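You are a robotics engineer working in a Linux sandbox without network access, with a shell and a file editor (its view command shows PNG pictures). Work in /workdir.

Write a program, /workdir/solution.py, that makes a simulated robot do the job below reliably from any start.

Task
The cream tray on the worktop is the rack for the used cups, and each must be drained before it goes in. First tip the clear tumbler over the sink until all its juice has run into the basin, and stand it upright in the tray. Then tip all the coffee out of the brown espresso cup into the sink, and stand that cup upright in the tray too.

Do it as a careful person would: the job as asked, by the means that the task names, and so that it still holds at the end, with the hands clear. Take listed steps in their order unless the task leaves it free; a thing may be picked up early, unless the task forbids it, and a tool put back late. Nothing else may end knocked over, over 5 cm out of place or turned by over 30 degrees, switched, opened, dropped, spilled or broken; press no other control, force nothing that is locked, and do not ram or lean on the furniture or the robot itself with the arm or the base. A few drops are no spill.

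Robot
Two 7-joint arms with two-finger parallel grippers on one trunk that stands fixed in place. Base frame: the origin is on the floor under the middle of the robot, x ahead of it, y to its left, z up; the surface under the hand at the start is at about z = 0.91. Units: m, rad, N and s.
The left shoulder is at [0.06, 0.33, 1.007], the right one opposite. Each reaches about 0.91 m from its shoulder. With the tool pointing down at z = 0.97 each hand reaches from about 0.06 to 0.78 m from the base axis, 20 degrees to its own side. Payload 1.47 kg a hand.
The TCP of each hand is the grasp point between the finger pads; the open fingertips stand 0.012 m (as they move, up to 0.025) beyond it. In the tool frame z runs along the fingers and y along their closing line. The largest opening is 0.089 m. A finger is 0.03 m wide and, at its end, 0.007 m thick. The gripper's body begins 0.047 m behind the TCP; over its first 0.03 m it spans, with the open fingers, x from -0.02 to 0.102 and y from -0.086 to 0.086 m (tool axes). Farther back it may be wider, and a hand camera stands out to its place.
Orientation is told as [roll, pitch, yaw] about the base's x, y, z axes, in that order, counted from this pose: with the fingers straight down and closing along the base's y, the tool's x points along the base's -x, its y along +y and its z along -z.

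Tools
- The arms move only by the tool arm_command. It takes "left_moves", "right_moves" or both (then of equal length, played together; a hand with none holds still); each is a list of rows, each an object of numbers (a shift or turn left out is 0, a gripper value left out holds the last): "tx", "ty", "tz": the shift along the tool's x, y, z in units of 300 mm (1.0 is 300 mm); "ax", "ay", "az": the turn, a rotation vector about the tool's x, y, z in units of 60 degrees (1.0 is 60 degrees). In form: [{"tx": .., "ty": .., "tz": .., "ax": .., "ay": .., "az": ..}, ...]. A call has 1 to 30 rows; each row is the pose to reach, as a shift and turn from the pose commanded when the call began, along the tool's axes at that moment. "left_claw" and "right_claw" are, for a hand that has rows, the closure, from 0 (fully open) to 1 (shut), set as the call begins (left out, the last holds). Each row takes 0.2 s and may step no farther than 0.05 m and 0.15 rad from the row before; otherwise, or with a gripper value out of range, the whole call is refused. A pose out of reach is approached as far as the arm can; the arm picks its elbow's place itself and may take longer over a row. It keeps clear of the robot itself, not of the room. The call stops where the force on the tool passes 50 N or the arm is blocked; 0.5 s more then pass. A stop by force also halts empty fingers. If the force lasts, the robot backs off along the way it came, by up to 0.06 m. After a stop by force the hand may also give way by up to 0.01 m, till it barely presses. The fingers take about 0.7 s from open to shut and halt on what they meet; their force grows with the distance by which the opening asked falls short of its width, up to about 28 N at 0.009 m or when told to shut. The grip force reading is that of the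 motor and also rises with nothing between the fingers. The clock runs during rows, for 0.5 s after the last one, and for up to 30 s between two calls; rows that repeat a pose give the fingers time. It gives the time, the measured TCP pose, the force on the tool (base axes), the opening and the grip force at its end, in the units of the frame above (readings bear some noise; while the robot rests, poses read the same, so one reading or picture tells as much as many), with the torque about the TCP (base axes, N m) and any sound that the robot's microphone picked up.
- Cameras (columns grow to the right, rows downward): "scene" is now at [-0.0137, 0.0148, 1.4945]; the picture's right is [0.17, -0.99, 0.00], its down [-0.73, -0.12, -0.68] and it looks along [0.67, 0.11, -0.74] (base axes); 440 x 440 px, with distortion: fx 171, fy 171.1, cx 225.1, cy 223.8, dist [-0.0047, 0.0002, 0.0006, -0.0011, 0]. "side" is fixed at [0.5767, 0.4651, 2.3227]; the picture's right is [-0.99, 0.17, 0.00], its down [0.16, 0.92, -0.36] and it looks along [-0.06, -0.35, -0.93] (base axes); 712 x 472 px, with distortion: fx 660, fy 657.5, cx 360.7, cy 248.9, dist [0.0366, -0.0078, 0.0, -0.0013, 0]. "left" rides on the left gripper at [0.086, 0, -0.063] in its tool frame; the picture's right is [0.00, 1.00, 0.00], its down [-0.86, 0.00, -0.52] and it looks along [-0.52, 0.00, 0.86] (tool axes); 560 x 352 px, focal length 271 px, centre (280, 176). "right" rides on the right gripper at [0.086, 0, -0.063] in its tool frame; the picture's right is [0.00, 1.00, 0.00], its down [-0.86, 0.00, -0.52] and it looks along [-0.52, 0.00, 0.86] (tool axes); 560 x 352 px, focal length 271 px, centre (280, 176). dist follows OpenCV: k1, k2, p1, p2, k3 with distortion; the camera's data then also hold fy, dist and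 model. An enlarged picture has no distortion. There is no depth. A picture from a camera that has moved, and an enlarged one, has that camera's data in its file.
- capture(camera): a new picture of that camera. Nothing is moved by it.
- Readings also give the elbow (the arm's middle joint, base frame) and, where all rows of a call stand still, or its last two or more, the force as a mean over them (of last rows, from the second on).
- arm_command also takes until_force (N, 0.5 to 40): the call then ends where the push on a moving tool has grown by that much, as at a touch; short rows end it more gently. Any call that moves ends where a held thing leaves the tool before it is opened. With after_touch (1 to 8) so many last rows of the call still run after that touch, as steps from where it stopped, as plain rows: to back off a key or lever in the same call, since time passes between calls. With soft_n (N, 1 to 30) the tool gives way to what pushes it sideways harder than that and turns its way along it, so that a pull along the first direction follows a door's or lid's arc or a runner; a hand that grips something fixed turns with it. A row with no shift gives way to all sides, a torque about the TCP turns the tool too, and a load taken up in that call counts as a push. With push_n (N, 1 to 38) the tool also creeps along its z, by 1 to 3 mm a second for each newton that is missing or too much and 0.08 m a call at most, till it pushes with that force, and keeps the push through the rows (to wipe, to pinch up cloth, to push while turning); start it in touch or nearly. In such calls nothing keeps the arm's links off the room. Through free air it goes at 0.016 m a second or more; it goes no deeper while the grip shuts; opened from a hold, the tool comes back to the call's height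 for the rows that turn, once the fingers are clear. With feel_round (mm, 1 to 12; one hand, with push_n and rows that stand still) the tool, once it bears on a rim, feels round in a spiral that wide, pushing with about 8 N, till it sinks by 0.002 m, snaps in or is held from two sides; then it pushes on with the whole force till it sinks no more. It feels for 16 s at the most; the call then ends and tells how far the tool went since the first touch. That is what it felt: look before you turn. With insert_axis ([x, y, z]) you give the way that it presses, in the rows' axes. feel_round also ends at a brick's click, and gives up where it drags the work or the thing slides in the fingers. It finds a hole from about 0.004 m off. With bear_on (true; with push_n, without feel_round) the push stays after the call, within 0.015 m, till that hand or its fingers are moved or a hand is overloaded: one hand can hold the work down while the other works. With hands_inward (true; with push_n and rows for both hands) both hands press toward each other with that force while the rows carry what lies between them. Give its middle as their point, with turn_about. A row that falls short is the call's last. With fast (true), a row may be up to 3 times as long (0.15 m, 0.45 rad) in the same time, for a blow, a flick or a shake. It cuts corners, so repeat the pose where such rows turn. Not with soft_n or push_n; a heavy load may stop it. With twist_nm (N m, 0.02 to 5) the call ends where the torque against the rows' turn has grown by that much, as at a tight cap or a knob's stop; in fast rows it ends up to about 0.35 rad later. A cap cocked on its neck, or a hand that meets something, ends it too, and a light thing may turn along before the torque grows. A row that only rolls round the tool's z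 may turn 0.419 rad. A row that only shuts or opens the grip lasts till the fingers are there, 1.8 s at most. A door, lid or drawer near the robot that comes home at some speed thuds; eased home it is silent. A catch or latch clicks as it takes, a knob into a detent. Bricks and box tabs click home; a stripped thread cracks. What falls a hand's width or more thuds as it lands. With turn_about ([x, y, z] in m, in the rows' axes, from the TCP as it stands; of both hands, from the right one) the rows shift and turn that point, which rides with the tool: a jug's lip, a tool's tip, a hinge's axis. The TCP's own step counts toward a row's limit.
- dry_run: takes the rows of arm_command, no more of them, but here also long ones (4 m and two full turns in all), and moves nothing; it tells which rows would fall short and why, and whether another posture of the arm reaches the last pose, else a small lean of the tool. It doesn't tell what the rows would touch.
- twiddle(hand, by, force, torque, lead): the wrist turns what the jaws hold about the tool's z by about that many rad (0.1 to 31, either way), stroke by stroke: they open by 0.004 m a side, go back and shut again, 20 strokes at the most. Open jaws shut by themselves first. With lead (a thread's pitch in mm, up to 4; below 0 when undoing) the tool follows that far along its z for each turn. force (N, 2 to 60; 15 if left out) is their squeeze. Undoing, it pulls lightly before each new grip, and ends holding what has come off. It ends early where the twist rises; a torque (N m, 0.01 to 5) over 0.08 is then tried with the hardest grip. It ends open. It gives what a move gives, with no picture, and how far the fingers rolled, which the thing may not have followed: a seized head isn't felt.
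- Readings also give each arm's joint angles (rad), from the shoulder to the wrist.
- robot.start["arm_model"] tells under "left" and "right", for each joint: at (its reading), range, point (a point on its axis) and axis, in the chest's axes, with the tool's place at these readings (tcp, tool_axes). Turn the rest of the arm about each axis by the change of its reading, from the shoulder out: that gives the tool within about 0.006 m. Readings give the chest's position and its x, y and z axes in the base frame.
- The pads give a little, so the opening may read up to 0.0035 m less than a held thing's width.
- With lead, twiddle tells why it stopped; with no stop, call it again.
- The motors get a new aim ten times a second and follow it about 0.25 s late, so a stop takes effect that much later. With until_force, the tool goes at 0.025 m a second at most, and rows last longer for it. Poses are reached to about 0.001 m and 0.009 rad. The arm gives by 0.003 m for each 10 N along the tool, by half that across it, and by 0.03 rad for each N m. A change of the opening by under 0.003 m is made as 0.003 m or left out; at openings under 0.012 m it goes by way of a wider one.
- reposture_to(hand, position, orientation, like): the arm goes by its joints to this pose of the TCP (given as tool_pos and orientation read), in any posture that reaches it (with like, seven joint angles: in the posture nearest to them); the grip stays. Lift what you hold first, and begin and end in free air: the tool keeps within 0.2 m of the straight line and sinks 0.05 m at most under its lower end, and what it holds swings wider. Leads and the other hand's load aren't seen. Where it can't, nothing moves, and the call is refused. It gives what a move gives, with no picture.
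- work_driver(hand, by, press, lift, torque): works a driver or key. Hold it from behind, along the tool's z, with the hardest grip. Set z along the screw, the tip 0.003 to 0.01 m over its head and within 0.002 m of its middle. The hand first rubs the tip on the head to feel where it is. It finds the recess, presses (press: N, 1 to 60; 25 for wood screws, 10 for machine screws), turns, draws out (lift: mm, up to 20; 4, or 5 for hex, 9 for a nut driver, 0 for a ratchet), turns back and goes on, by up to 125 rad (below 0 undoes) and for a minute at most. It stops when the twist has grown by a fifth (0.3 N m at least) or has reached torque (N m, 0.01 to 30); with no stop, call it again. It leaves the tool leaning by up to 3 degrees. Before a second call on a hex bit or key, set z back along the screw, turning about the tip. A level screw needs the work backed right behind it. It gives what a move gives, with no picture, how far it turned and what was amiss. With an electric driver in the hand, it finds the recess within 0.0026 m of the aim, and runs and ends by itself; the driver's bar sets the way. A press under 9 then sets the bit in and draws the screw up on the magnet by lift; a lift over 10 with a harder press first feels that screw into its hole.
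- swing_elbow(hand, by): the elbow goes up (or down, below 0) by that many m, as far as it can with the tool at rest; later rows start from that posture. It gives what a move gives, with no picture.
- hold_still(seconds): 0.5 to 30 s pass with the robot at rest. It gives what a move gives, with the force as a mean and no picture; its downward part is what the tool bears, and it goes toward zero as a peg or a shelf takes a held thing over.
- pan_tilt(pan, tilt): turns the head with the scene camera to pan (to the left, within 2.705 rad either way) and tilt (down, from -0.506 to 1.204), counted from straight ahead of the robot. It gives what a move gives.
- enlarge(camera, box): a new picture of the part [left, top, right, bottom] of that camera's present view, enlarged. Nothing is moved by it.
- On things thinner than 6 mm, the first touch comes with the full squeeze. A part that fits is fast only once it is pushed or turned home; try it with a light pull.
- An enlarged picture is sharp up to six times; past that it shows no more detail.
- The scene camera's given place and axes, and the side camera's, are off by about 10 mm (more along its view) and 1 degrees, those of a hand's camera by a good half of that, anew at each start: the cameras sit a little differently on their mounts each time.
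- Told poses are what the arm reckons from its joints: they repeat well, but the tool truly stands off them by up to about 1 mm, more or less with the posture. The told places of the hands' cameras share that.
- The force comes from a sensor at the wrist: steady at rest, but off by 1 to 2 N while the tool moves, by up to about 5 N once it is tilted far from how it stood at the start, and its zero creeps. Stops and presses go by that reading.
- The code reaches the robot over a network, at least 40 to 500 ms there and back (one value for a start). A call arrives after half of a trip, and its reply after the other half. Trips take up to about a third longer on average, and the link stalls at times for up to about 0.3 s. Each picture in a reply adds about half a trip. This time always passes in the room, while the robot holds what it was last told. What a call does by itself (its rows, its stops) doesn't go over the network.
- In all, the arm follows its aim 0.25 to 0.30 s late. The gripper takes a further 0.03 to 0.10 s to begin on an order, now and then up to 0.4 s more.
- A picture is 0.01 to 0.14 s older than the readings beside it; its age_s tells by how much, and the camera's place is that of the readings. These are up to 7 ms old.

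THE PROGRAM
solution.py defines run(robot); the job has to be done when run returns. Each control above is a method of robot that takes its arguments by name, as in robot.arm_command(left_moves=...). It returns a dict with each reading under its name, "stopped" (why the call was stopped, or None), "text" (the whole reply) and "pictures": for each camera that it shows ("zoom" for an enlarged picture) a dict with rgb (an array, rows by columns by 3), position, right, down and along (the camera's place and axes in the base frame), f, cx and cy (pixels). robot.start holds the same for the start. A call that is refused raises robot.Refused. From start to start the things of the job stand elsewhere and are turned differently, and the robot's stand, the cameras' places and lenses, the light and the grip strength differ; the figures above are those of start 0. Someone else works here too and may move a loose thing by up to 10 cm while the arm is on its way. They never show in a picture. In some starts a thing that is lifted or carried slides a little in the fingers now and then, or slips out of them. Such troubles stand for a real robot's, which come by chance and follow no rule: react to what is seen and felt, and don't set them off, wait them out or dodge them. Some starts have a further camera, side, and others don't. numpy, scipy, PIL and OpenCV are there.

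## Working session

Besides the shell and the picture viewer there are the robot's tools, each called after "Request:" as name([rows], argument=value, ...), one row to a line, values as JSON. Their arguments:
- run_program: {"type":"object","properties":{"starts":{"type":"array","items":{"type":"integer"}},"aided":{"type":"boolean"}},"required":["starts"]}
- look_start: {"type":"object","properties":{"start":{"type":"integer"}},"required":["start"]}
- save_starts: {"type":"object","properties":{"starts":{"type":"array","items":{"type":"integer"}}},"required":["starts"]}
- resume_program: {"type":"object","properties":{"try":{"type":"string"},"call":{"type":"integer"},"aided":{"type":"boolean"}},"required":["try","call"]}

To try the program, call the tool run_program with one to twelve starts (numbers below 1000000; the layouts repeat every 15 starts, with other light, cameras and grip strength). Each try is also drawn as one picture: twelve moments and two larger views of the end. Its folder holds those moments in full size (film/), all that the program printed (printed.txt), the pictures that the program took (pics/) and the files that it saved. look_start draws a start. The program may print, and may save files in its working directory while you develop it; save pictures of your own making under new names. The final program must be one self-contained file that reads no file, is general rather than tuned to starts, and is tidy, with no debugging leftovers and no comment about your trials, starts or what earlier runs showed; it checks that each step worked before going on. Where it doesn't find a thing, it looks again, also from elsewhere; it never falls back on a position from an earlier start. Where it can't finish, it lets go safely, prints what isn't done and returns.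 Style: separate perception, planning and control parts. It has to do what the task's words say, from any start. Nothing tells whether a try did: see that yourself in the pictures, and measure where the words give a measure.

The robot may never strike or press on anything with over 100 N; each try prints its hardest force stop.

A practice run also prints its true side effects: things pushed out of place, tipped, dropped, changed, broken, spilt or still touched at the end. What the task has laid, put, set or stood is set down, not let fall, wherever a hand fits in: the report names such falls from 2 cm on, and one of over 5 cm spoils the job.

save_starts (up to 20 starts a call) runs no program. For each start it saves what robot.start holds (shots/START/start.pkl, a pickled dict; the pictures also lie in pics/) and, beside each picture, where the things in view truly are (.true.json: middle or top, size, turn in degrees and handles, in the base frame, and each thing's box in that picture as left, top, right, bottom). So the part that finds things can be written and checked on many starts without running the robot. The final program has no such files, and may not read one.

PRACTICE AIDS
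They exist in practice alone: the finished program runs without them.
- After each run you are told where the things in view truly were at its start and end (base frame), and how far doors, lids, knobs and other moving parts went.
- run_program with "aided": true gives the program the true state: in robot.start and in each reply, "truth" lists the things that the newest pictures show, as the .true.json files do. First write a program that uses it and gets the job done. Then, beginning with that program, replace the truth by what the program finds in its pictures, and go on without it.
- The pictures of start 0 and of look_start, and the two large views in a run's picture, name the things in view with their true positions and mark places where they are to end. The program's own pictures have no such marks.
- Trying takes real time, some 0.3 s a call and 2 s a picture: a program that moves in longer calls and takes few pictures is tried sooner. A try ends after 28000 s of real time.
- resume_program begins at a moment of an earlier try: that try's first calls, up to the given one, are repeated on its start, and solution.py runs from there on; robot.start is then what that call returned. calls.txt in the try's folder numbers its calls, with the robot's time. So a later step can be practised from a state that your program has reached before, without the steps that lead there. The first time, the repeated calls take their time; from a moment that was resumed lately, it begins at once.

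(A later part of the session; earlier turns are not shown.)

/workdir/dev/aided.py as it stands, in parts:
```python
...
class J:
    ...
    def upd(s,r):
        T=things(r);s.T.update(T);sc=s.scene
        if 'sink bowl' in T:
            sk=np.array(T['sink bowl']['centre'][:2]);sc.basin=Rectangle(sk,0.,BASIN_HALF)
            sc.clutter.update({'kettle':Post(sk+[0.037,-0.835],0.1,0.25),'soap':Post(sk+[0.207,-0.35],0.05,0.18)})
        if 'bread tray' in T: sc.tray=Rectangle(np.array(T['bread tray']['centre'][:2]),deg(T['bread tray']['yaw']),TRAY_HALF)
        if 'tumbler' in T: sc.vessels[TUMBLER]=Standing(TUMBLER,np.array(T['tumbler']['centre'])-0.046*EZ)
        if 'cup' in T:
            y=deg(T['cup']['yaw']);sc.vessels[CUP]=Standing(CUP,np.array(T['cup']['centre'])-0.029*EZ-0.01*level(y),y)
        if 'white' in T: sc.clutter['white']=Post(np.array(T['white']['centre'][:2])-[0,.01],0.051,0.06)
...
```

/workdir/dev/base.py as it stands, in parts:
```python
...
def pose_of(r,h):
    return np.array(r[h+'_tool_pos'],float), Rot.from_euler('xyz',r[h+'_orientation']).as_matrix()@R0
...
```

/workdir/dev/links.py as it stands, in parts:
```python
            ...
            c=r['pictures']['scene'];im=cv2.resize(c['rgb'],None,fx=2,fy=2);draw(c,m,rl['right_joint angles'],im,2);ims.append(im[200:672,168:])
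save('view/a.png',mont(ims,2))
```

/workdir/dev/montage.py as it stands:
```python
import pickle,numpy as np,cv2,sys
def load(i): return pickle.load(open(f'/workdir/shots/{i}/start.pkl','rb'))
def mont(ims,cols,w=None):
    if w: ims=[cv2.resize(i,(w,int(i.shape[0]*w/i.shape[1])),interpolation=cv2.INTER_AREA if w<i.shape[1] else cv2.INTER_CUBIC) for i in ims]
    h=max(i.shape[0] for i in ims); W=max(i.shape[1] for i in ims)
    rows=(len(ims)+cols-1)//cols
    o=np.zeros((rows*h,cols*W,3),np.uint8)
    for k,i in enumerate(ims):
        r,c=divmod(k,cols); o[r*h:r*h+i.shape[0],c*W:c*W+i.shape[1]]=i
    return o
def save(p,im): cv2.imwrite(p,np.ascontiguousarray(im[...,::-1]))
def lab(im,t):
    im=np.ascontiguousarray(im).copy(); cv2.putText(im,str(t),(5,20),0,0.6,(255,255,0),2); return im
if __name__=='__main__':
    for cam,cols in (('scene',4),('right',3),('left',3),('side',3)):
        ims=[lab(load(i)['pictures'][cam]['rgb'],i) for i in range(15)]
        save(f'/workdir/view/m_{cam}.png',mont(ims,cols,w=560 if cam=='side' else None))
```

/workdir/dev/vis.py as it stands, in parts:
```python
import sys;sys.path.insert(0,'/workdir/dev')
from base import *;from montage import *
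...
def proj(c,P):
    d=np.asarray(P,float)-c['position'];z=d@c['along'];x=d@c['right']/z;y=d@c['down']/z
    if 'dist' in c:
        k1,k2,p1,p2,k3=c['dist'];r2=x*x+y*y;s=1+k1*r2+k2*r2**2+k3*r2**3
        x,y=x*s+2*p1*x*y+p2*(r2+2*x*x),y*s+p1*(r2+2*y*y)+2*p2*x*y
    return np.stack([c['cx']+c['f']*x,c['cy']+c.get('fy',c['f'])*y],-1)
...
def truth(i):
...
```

```bash
cd /workdir && cut -c1-170 runs/008_start13/log.txt | sed -n '24,60p'; echo; cut -c1-170 runs/008_start14/log.txt | sed -n '24,60p'; echo;  cut -c1-170 runs/008_start6/log.txt | sed -n '24,60p'
```

```text
off t 71.2 [0.7106, 0.0056, 1.0534] e0.0003 F [-0.2, 0.1, 0.0] g 0.0887 0.0  
 t 75.3 [0.4192, -0.1505, 1.2] e0.0009 F [0.2, -0.1, 0.1] g 0.0887 0.1  
pre t 79.0 [0.4071, -0.0015, 1.0173] e0.0010 F [-0.1, -0.4, 0.5] g 0.0887 0.1  
at t 81.8 [0.4303, 0.0157, 0.9483] e0.0004 F [0.0, 0.1, 0.2] g 0.0887 0.0  
shut t 84.6 [0.43, 0.0157, 0.9483] e0.0003 F [0.2, 0.1, 0.6] g 0.0623 27.4  
lift t 87.1 [0.4297, 0.0157, 0.9875] e0.0009 F [0.2, -0.4, -1.0] g 0.0623 27.5  
  INHAND shift [ 0.0035  0.0002 -0.0372] tilt 4
SLID
touch t 89.1 [0.4302, 0.0159, 0.9873] e0.0390 F [-0.3, -0.5, -0.1] g 0.0623 27.6 stopped in row 3 (right hand): the force on the tool changed by as much as was asked; the
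open t 91.8 [0.4302, 0.0159, 0.9873] e0.0000 F [0.2, -0.4, 0.0] g 0.0884 0.1  
off t 94.0 [0.4076, -0.0014, 1.0565] e0.0006 F [0.3, 0.1, 0.1] g 0.0884 0.0  
 t 96.9 [0.4195, -0.1495, 1.2008] e0.0011 F [0.4, -0.1, -0.2] g 0.0884 0.0  
pre t 100.6 [0.4125, -0.0019, 1.016] e0.0022 F [0.1, -0.2, 0.6] g 0.0884 0.0  
at t 103.3 [0.4357, 0.0154, 0.948] e0.0007 F [0.4, -0.1, 0.1] g 0.0884 0.0  
shut t 106.1 [0.4353, 0.0152, 0.9483] e0.0005 F [0.4, 0.0, 0.1] g 0.0623 27.6  
lift t 108.6 [0.4358, 0.0154, 0.988] e0.0006 F [0.4, 0.1, -1.3] g 0.0623 27.2  
  INHAND shift [-0.0005 -0.0004  0.0003] tilt 1
carry t 113.1 [0.6469, 0.1947, 0.9826] e0.0011 F [0.1, 0.2, -0.8] g 0.0629 27.6  
  INHAND shift [-0.0034 -0.003  -0.0343] tilt 1
tip t 117.1 [0.6772, 0.2086, 0.9838] e0.0015 F [0.1, 0.2, -0.8] g 0.0629 28.2  
tip t 122.6 [0.6493, 0.2278, 1.0728] e0.0018 F [0.3, -0.1, -0.7] g 0.0629 27.8  
hold t 125.8 [0.6494, 0.2267, 1.0728] e0.0011 F [0.4, -0.4, -0.8] g 0.0629 28.3  
untip t 131.6 [0.6471, 0.1962, 0.9831] e0.0007 F [-0.1, -0.1, -0.7] g 0.0623 28.1  
  INHAND shift [-0.0027 -0.0023 -0.0348] tilt 1
look t 136.1 [0.6029, -0.0978, 1.1399] e0.0010 F [0.0, -0.2, -1.0] g 0.0623 27.5  
  INHAND shift [-0.0002 -0.0002  0.0002] tilt 1
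hover t 139.9 [0.7353, -0.0975, 1.0426] e0.0007 F [-0.4, 0.1, -1.1] g 0.0621 26.6  
  INHAND shift [-0.0015  0.0007  0.0013] tilt 6
near t 142.5 [0.736, -0.098, 1.0075] e0.0005 F [-0.4, 0.0, -0.6] g 0.0621 26.8  
touch t 146.0 [0.7358, -0.0973, 0.9886] e0.0107 F [0.3, -0.2, 0.6] g 0.0621 26.9 stopped in row 13 (right hand): the force on the tool changed by as much as was asked; th
expected [ 0.73577579 -0.09784314  0.98790008]
open t 148.6 [0.7358, -0.0973, 0.9886] e0.0000 F [0.2, -0.1, 0.2] g 0.0887 0.0  
off t 150.8 [0.71, -0.1121, 1.0576] e0.0012 F [0.2, -0.1, 0.2] g 0.0887 0.1  
 t 154.4 [0.5008, -0.2202, 1.2104] e0.0009 F [-0.1, 0.1, 0.1] g 0.0887 0.0  

off t 59.4 [0.7902, -0.2936, 1.0579] e0.0010 F [0.0, 0.0, -0.1] g 0.0883 0.1  
 t 63.2 [0.4202, -0.149, 1.1984] e0.0019 F [0.1, -0.3, 0.2] g 0.0883 0.1  
pre t 66.1 [0.4228, -0.0474, 1.0171] e0.0007 F [0.0, -0.2, -0.2] g 0.0883 0.1  
at t 68.2 [0.4445, -0.028, 0.9483] e0.0015 F [-0.1, -0.2, -0.2] g 0.0883 0.1  
shut t 70.4 [0.445, -0.0282, 0.949] e0.0009 F [0.3, -0.3, -0.1] g 0.0616 27.4  
lift t 72.4 [0.4449, -0.0285, 0.9884] e0.0007 F [0.2, -0.2, -1.3] g 0.062 28.0  
  INHAND shift [-0.0007  0.     -0.0264] tilt 1
SLID
touch t 74.7 [0.4453, -0.0279, 0.9759] e0.0269 F [0.0, -0.3, 0.2] g 0.062 28.1 stopped in row 7 (right hand): the force on the tool changed by as much as was asked; the c
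open t 77.0 [0.4453, -0.0279, 0.9759] e0.0000 F [0.0, -0.2, 0.1] g 0.0888 0.0  
off t 78.9 [0.4218, -0.0461, 1.0452] e0.0011 F [0.1, -0.3, 0.0] g 0.0888 0.1  
 t 81.6 [0.4198, -0.15, 1.1998] e0.0003 F [0.2, 0.0, -0.2] g 0.0888 0.1  
pre t 84.5 [0.4235, -0.0478, 1.0171] e0.0010 F [0.0, -0.2, 0.1] g 0.0888 0.0  
at t 86.7 [0.4453, -0.0293, 0.9478] e0.0005 F [0.0, -0.3, 0.2] g 0.0888 0.1  
shut t 88.9 [0.4453, -0.0296, 0.9477] e0.0003 F [0.3, -0.4, 0.1] g 0.0616 27.3  
lift t 90.8 [0.4452, -0.0293, 0.9873] e0.0005 F [0.0, -0.3, -1.2] g 0.062 27.7  
  INHAND shift [ 0.0011  0.0037 -0.0266] tilt 6
SLID
touch t 93.1 [0.4459, -0.0289, 0.9764] e0.0287 F [0.1, -0.2, 0.3] g 0.062 27.6 stopped in row 7 (right hand): the force on the tool changed by as much as was asked; the c
open t 95.2 [0.4452, -0.029, 0.9764] e0.0007 F [-0.1, -0.3, 0.0] g 0.0888 0.0  
off t 97.1 [0.4227, -0.0468, 1.0455] e0.0003 F [0.1, 0.3, -0.1] g 0.0888 0.1  
 t 99.8 [0.4199, -0.1499, 1.2007] e0.0007 F [-0.1, -0.2, 0.0] g 0.0888 0.0  
pre t 102.8 [0.4236, -0.0407, 1.0168] e0.0007 F [0.0, -0.1, 0.2] g 0.0888 0.1  
at t 105.0 [0.4464, -0.0226, 0.9487] e0.0008 F [0.0, -0.3, 0.4] g 0.0888 0.1  
shut t 107.2 [0.4462, -0.0227, 0.9477] e0.0010 F [0.0, 0.0, -0.1] g 0.0616 27.8  
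lift t 109.2 [0.4466, -0.0221, 0.9891] e0.0016 F [0.1, -0.2, -1.2] g 0.0616 27.7  
  INHAND shift [-0.0004  0.0004 -0.0004] tilt 0
carry t 112.5 [0.5976, 0.1447, 0.9814] e0.0017 F [0.6, -0.4, -1.8] g 0.0616 27.8  
  INHAND shift [-0.001   0.0001  0.0003] tilt 0
tip t 115.9 [0.6256, 0.1589, 0.9832] e0.0008 F [0.1, -0.3, -1.1] g 0.0616 27.9  
tip t 121.2 [0.6006, 0.1762, 1.0722] e0.0006 F [0.1, -0.4, -0.7] g 0.0616 27.6  
hold t 123.4 [0.6007, 0.1762, 1.0723] e0.0001 F [0.1, -0.3, -0.6] g 0.0616 26.8  
untip t 128.9 [0.5972, 0.146, 0.9829] e0.0004 F [-0.2, -0.1, -0.5] g 0.0616 26.8  
  INHAND shift [0.0014 0.0008 0.0058] tilt 6
look t 133.9 [0.6173, -0.2988, 1.1403] e0.0004 F [0.2, -0.2, -0.8] g 0.0603 22.9  
  INHAND shift [-0.0019  0.0011  0.0077] tilt 6
hover t 136.9 [0.691, -0.2701, 0.9941] e0.0010 F [0.1, -0.5, -1.2] g 0.0603 23.1  

off t 67.6 [0.6865, -0.2444, 1.0504] e0.0010 F [-0.2, -0.1, -0.2] g 0.0887 0.0  
 t 71.4 [0.4205, -0.1508, 1.2009] e0.0013 F [-0.3, 0.0, 0.0] g 0.0887 0.0  
pre t 76.3 [0.4617, -0.0526, 1.0167] e0.0011 F [-0.2, 0.0, 0.1] g 0.0887 0.0  
at t 79.6 [0.4644, -0.0234, 0.9485] e0.0008 F [-0.1, -0.3, 0.2] g 0.0887 0.0  
shut t 82.2 [0.4641, -0.0231, 0.9488] e0.0005 F [-0.2, -0.2, 0.1] g 0.0623 27.7  
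lift t 84.5 [0.4637, -0.0233, 0.9887] e0.0005 F [-0.3, 0.0, -0.9] g 0.0623 27.9  
  INHAND shift [0.0004 0.0002 0.0001] tilt 0
carry t 88.8 [0.5183, 0.218, 0.9838] e0.0002 F [0.0, -0.3, -1.1] g 0.0623 27.3  
  INHAND shift [ 0.0003  0.0004 -0.001 ] tilt 0
tip t 92.5 [0.5293, 0.2474, 0.9842] e0.0005 F [-0.1, -0.4, -1.1] g 0.0623 27.6  
tip t 97.9 [0.5483, 0.2231, 1.0741] e0.0006 F [-0.1, -0.1, -0.8] g 0.0623 28.1  
hold t 100.6 [0.5485, 0.223, 1.0738] e0.0004 F [-0.1, 0.0, -1.0] g 0.0623 27.5  
untip t 106.2 [0.518, 0.2178, 0.9837] e0.0005 F [-0.2, -0.1, -0.6] g 0.0623 27.8  
  INHAND shift [-0.0004  0.0006 -0.0009] tilt 0
```

View /workdir/runs/008_start3/film.png

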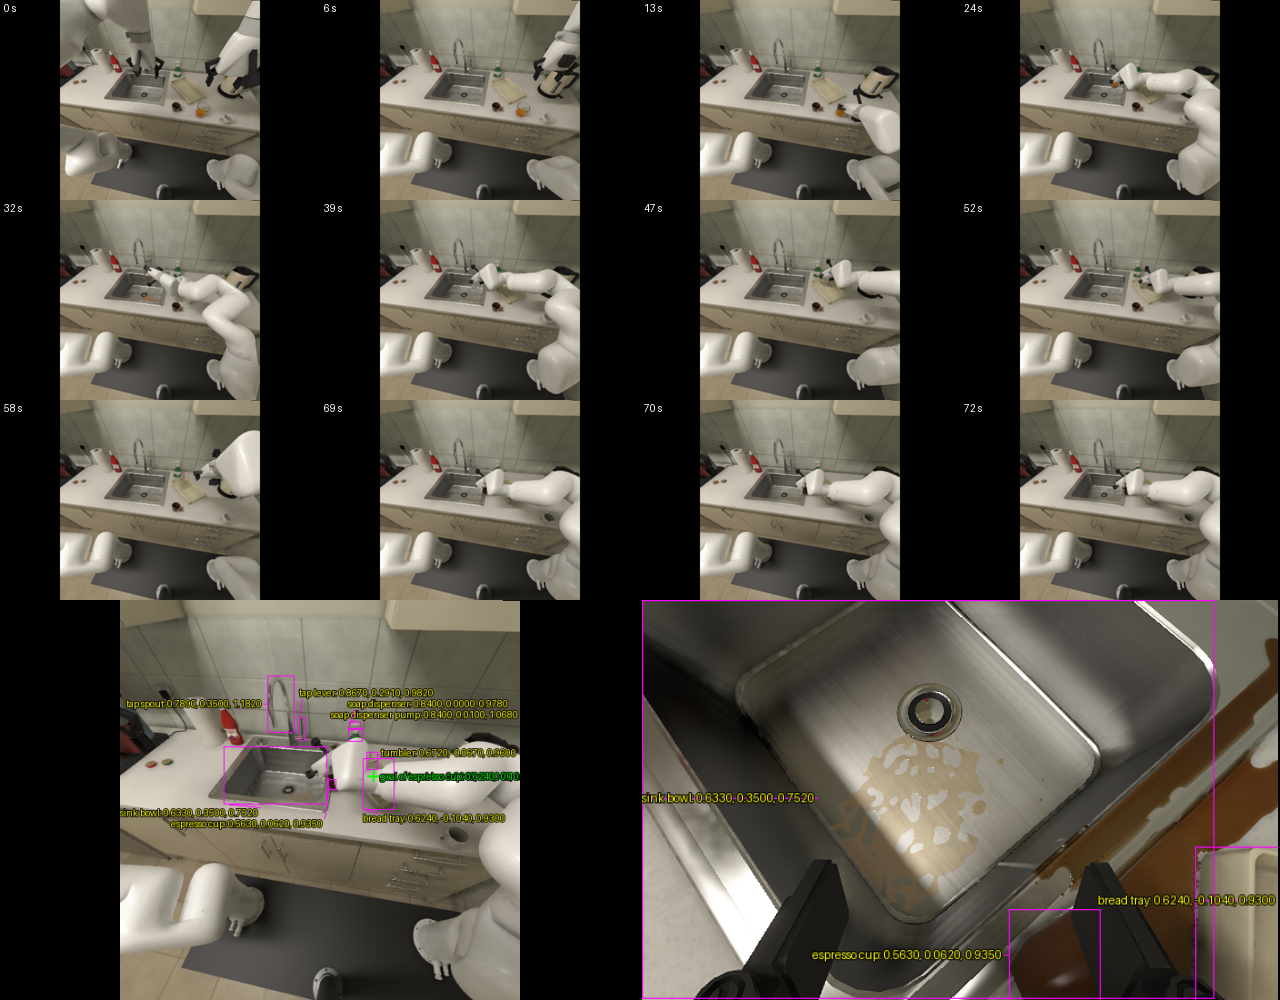

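```bash
cd /workdir && cat > dev/logs.py <<'E'
import sys;sys.path.insert(0,'/workdir/dev')
import pickle,glob,cv2,numpy as np
from montage import *
def getlog(d):
    L=pickle.load(open(f'/workdir/runs/{d}/log.pkl','rb'))
    for e in L:
        e['pic']['rgb']=cv2.imdecode(e['pic'].pop('png'),1)
    return L
RUNS=sorted([p.split('/')[-2] for p in glob.glob('/workdir/runs/00[78]_*/log.pkl')],key=lambda s:int(s.split('start')[1]))
E
python - <<'E'
import sys;sys.path.insert(0,'/workdir/dev')
from logs import *
from vis import truth
for d in RUNS:
    L=getlog(d);T=truth(int(d.split('start')[1]))
    for n,stop in(('tumbler','shut_tumbler'),('cup','shut_espresso cup'),('bread tray','x'),('white','x')):
        for e in L:
            if e['tag']==stop:break
            if n in e['truth'] and n in T and np.abs(np.subtract(e['truth'][n]['centre'],T[n]['centre'])).max()>0.0025: print(d,n,e['tag'],e['truth'][n]['centre'],T[n]['centre']);break
L=getlog('008_start14');print([e['tag'] for e in L])
save('view/a.png',mont([lab(e['pic']['rgb'],e['tag']) for e in L if e['cam']=='right' and 'cup' in e['tag']][:6]+[lab(e['pic']['rgb'],e['tag']) for e in L if e['cam']=='right' and 'cup' in e['tag']][-7:-1],3))
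E
```

```text
['left', 's0', 'front', 'back', 'pre_tumbler', 'at_tumbler', 'shut_tumbler', 'lift_tumbler', 'over_tumbler', 'tipped_tumbler', 'tipped_tumbler', 'drained_tumbler', 'look_tumbler', 'hover_tumbler', 'down_tumbler', 'put_tumbler', 'front2', 'pre_espresso cup', 'at_espresso cup', 'shut_espresso cup', 'lift_espresso cup', 'back_espresso cup', 'front2', 'pre_espresso cup', 'at_espresso cup', 'shut_espresso cup', 'lift_espresso cup', 'back_espresso cup', 'front2', 'pre_espresso cup', 'at_espresso cup', 'shut_espresso cup', 'lift_espresso cup', 'over_espresso cup', 'tipped_espresso cup', 'tipped_espresso cup', 'drained_espresso cup', 'look_espresso cup', 'hover_espresso cup', 'down_espresso cup', 'put_espresso cup', 'end']
```

View /workdir/view/a.png

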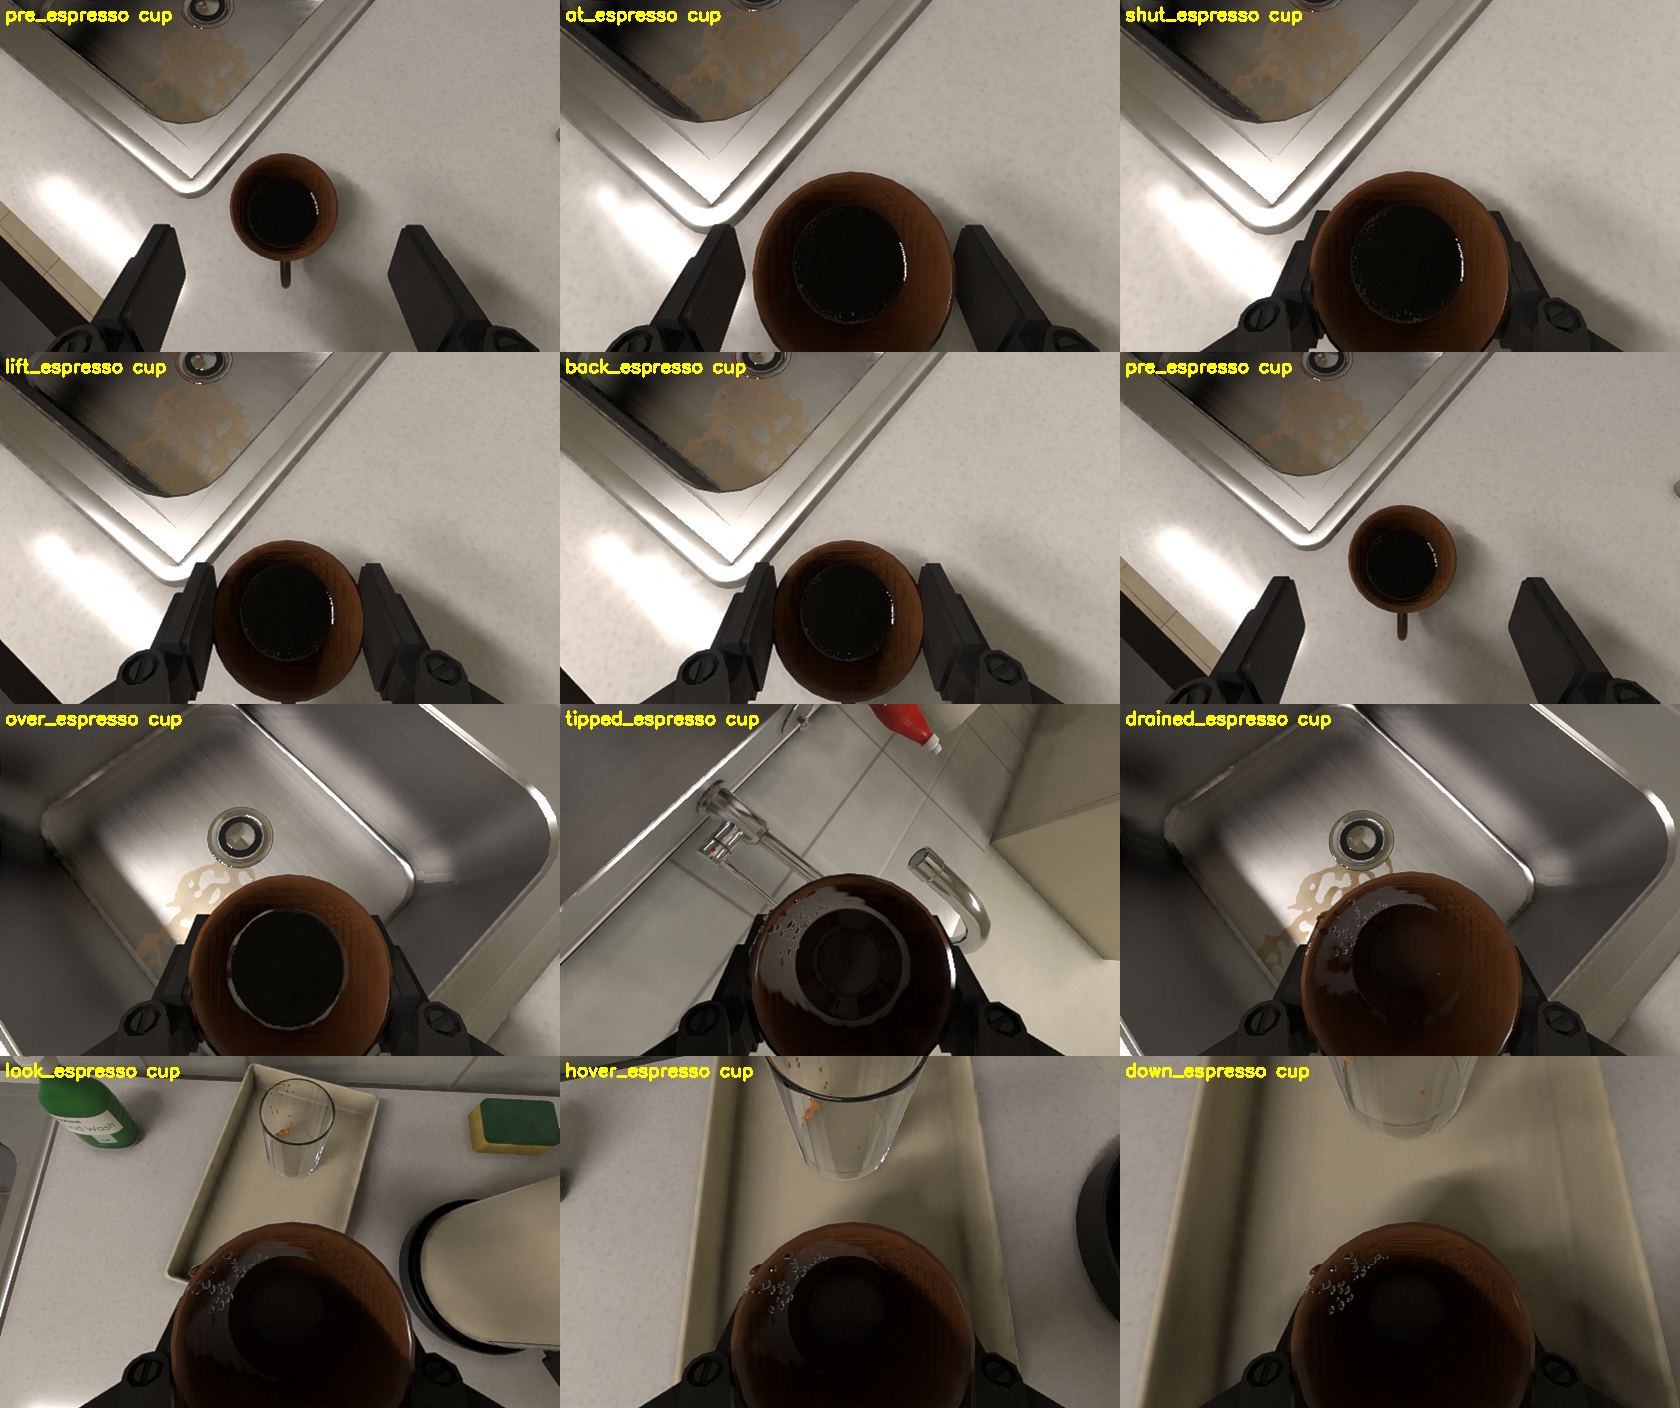

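```bash
cd /workdir && python - <<'E'
import sys;sys.path.insert(0,'/workdir/dev')
from logs import *
A=[];B=[]
for d in RUNS:
    L=getlog(d)
    A.append(lab([e for e in L if e['tag']=='front'][0]['pic']['rgb'],d[9:]))
    B.append(lab([e for e in L if e['tag']=='back'][0]['pic']['rgb'],d[9:]))
save('view/a.png',mont(A,3));save('view/b.png',mont(B,3))
E
```

```text
(no output)
```

View /workdir/view/a.png

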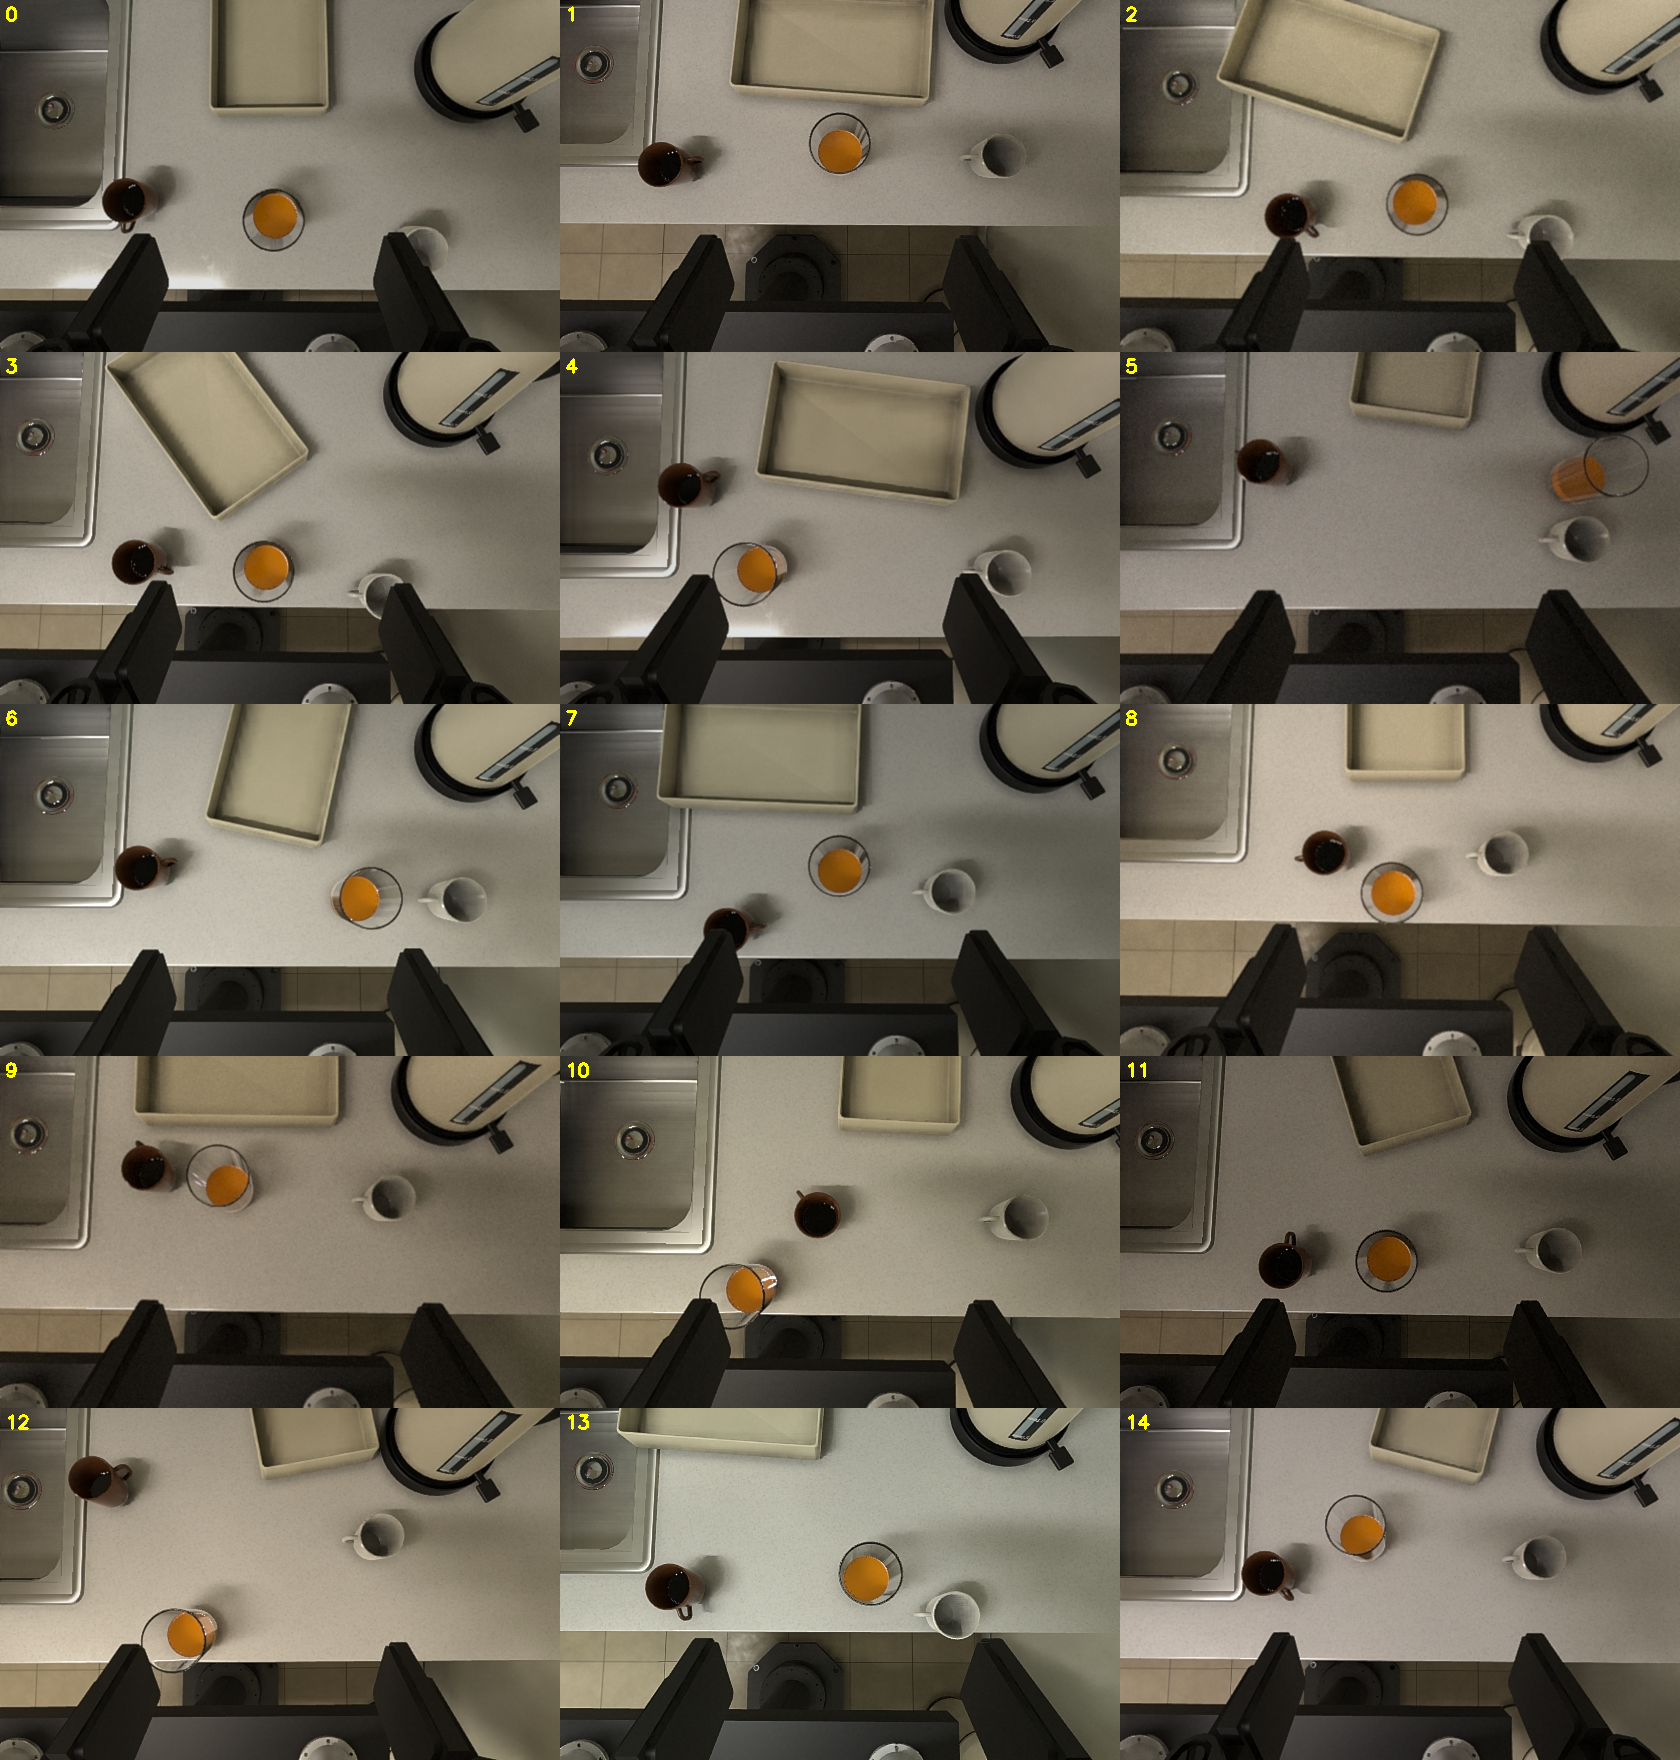

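View /workdir/view/b.png

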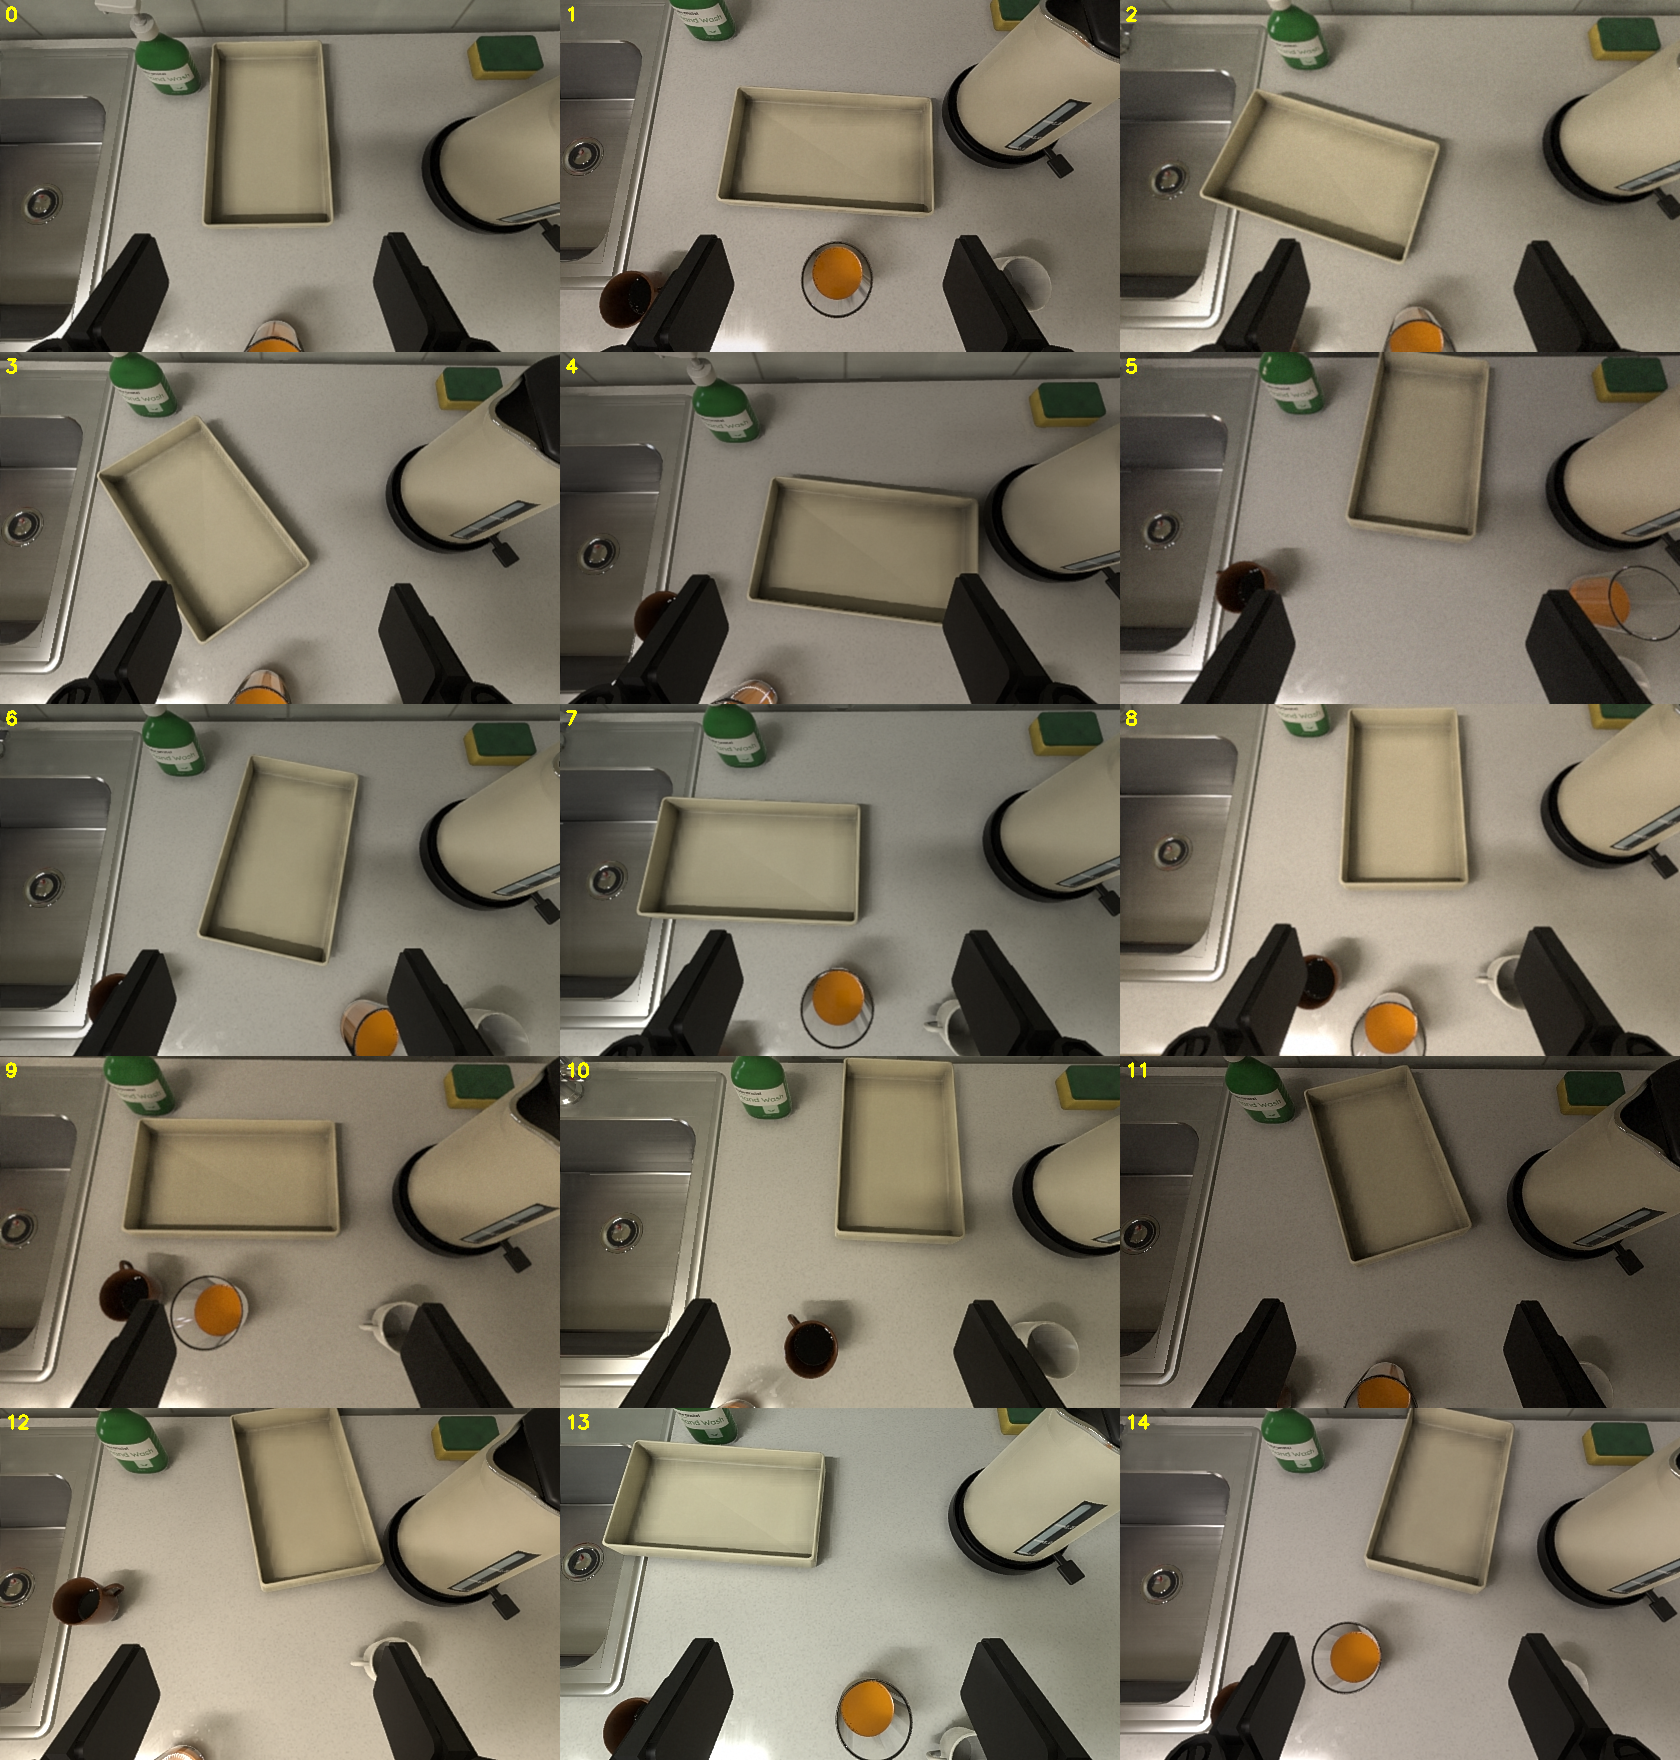

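```bash
cd /workdir && python - <<'E'
import sys;sys.path.insert(0,'/workdir/dev')
from logs import *
A=[]
for d in RUNS[:12]:
    L=getlog(d)
    A.append(lab([e for e in L if e['tag']=='left'][0]['pic']['rgb'],d[9:]))
save('view/a.png',mont(A,3,w=480))
E
```

```text
(no output)
```

View /workdir/view/a.png

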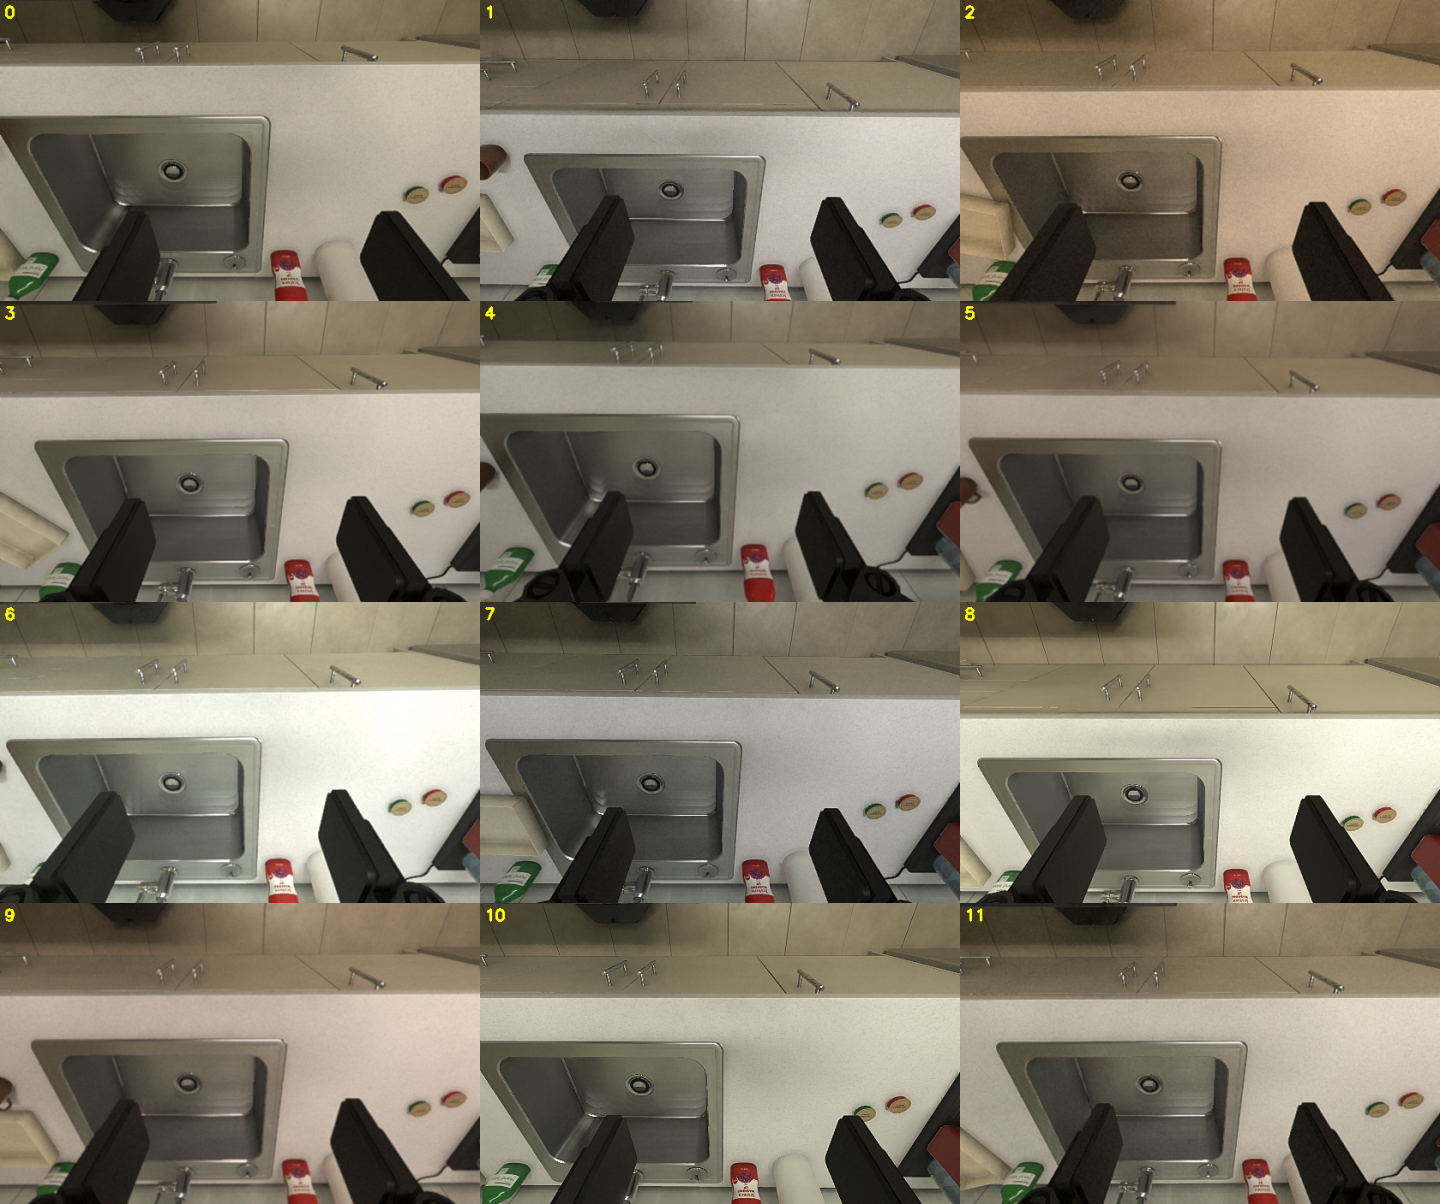

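```bash
cd /workdir && python - <<'E'
import sys;sys.path.insert(0,'/workdir/dev')
from logs import *
from base import pose_of
from vis import proj
out=[]
for d in ['008_start8','008_start13']:
    L=getlog(d);e=[e for e in L if e['tag']=='pre_espresso cup'][0];c=e['pic'];p,R=pose_of(e['read'],'right')
    print(R.T@(c['position']-p),[np.round(R.T@c[k],4) for k in('right','down','along')],c['f'],c['cx'],c['cy'])
    im=(255*(c['rgb']/255.)**0.5).astype(np.uint8);S=3
    big=cv2.resize(im,None,fx=S,fy=S,interpolation=cv2.INTER_CUBIC)
    for s in(-1,1):
        P=np.array([[.015,s*.0445,-.03],[.015,s*.0445,.012],[-.015,s*.0445,.012],[-.015,s*.0445,-.03]]);uv=proj(c,P@R.T+p)*S
        cv2.polylines(big,[uv.astype(np.int32)],False,(0,255,0),1)
        P=np.array([[.015,s*.0515,-.03],[.015,s*.0515,.012],[.015,s*.0445,.012]]);uv=proj(c,P@R.T+p)*S
        cv2.polylines(big,[uv.astype(np.int32)],False,(255,0,0),1)
    out.append(big[190*S:,:])
save('view/a.png',np.vstack(out))
E
```

```text
[ 0.0861563   0.00080695 -0.06299564] [array([-1.1e-03,  1.0e+00, -4.0e-04]), array([-0.8551, -0.0011, -0.5185]), array([-5.186e-01, -1.000e-04,  8.551e-01])] 271.0 280.0 176.0
[ 0.0852884  -0.00016798 -0.06327962] [array([-1.4e-03,  1.0e+00,  3.0e-04]), array([-0.856, -0.001, -0.517]), array([-0.5171, -0.0009,  0.856 ])] 271.0 280.0 176.0
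```

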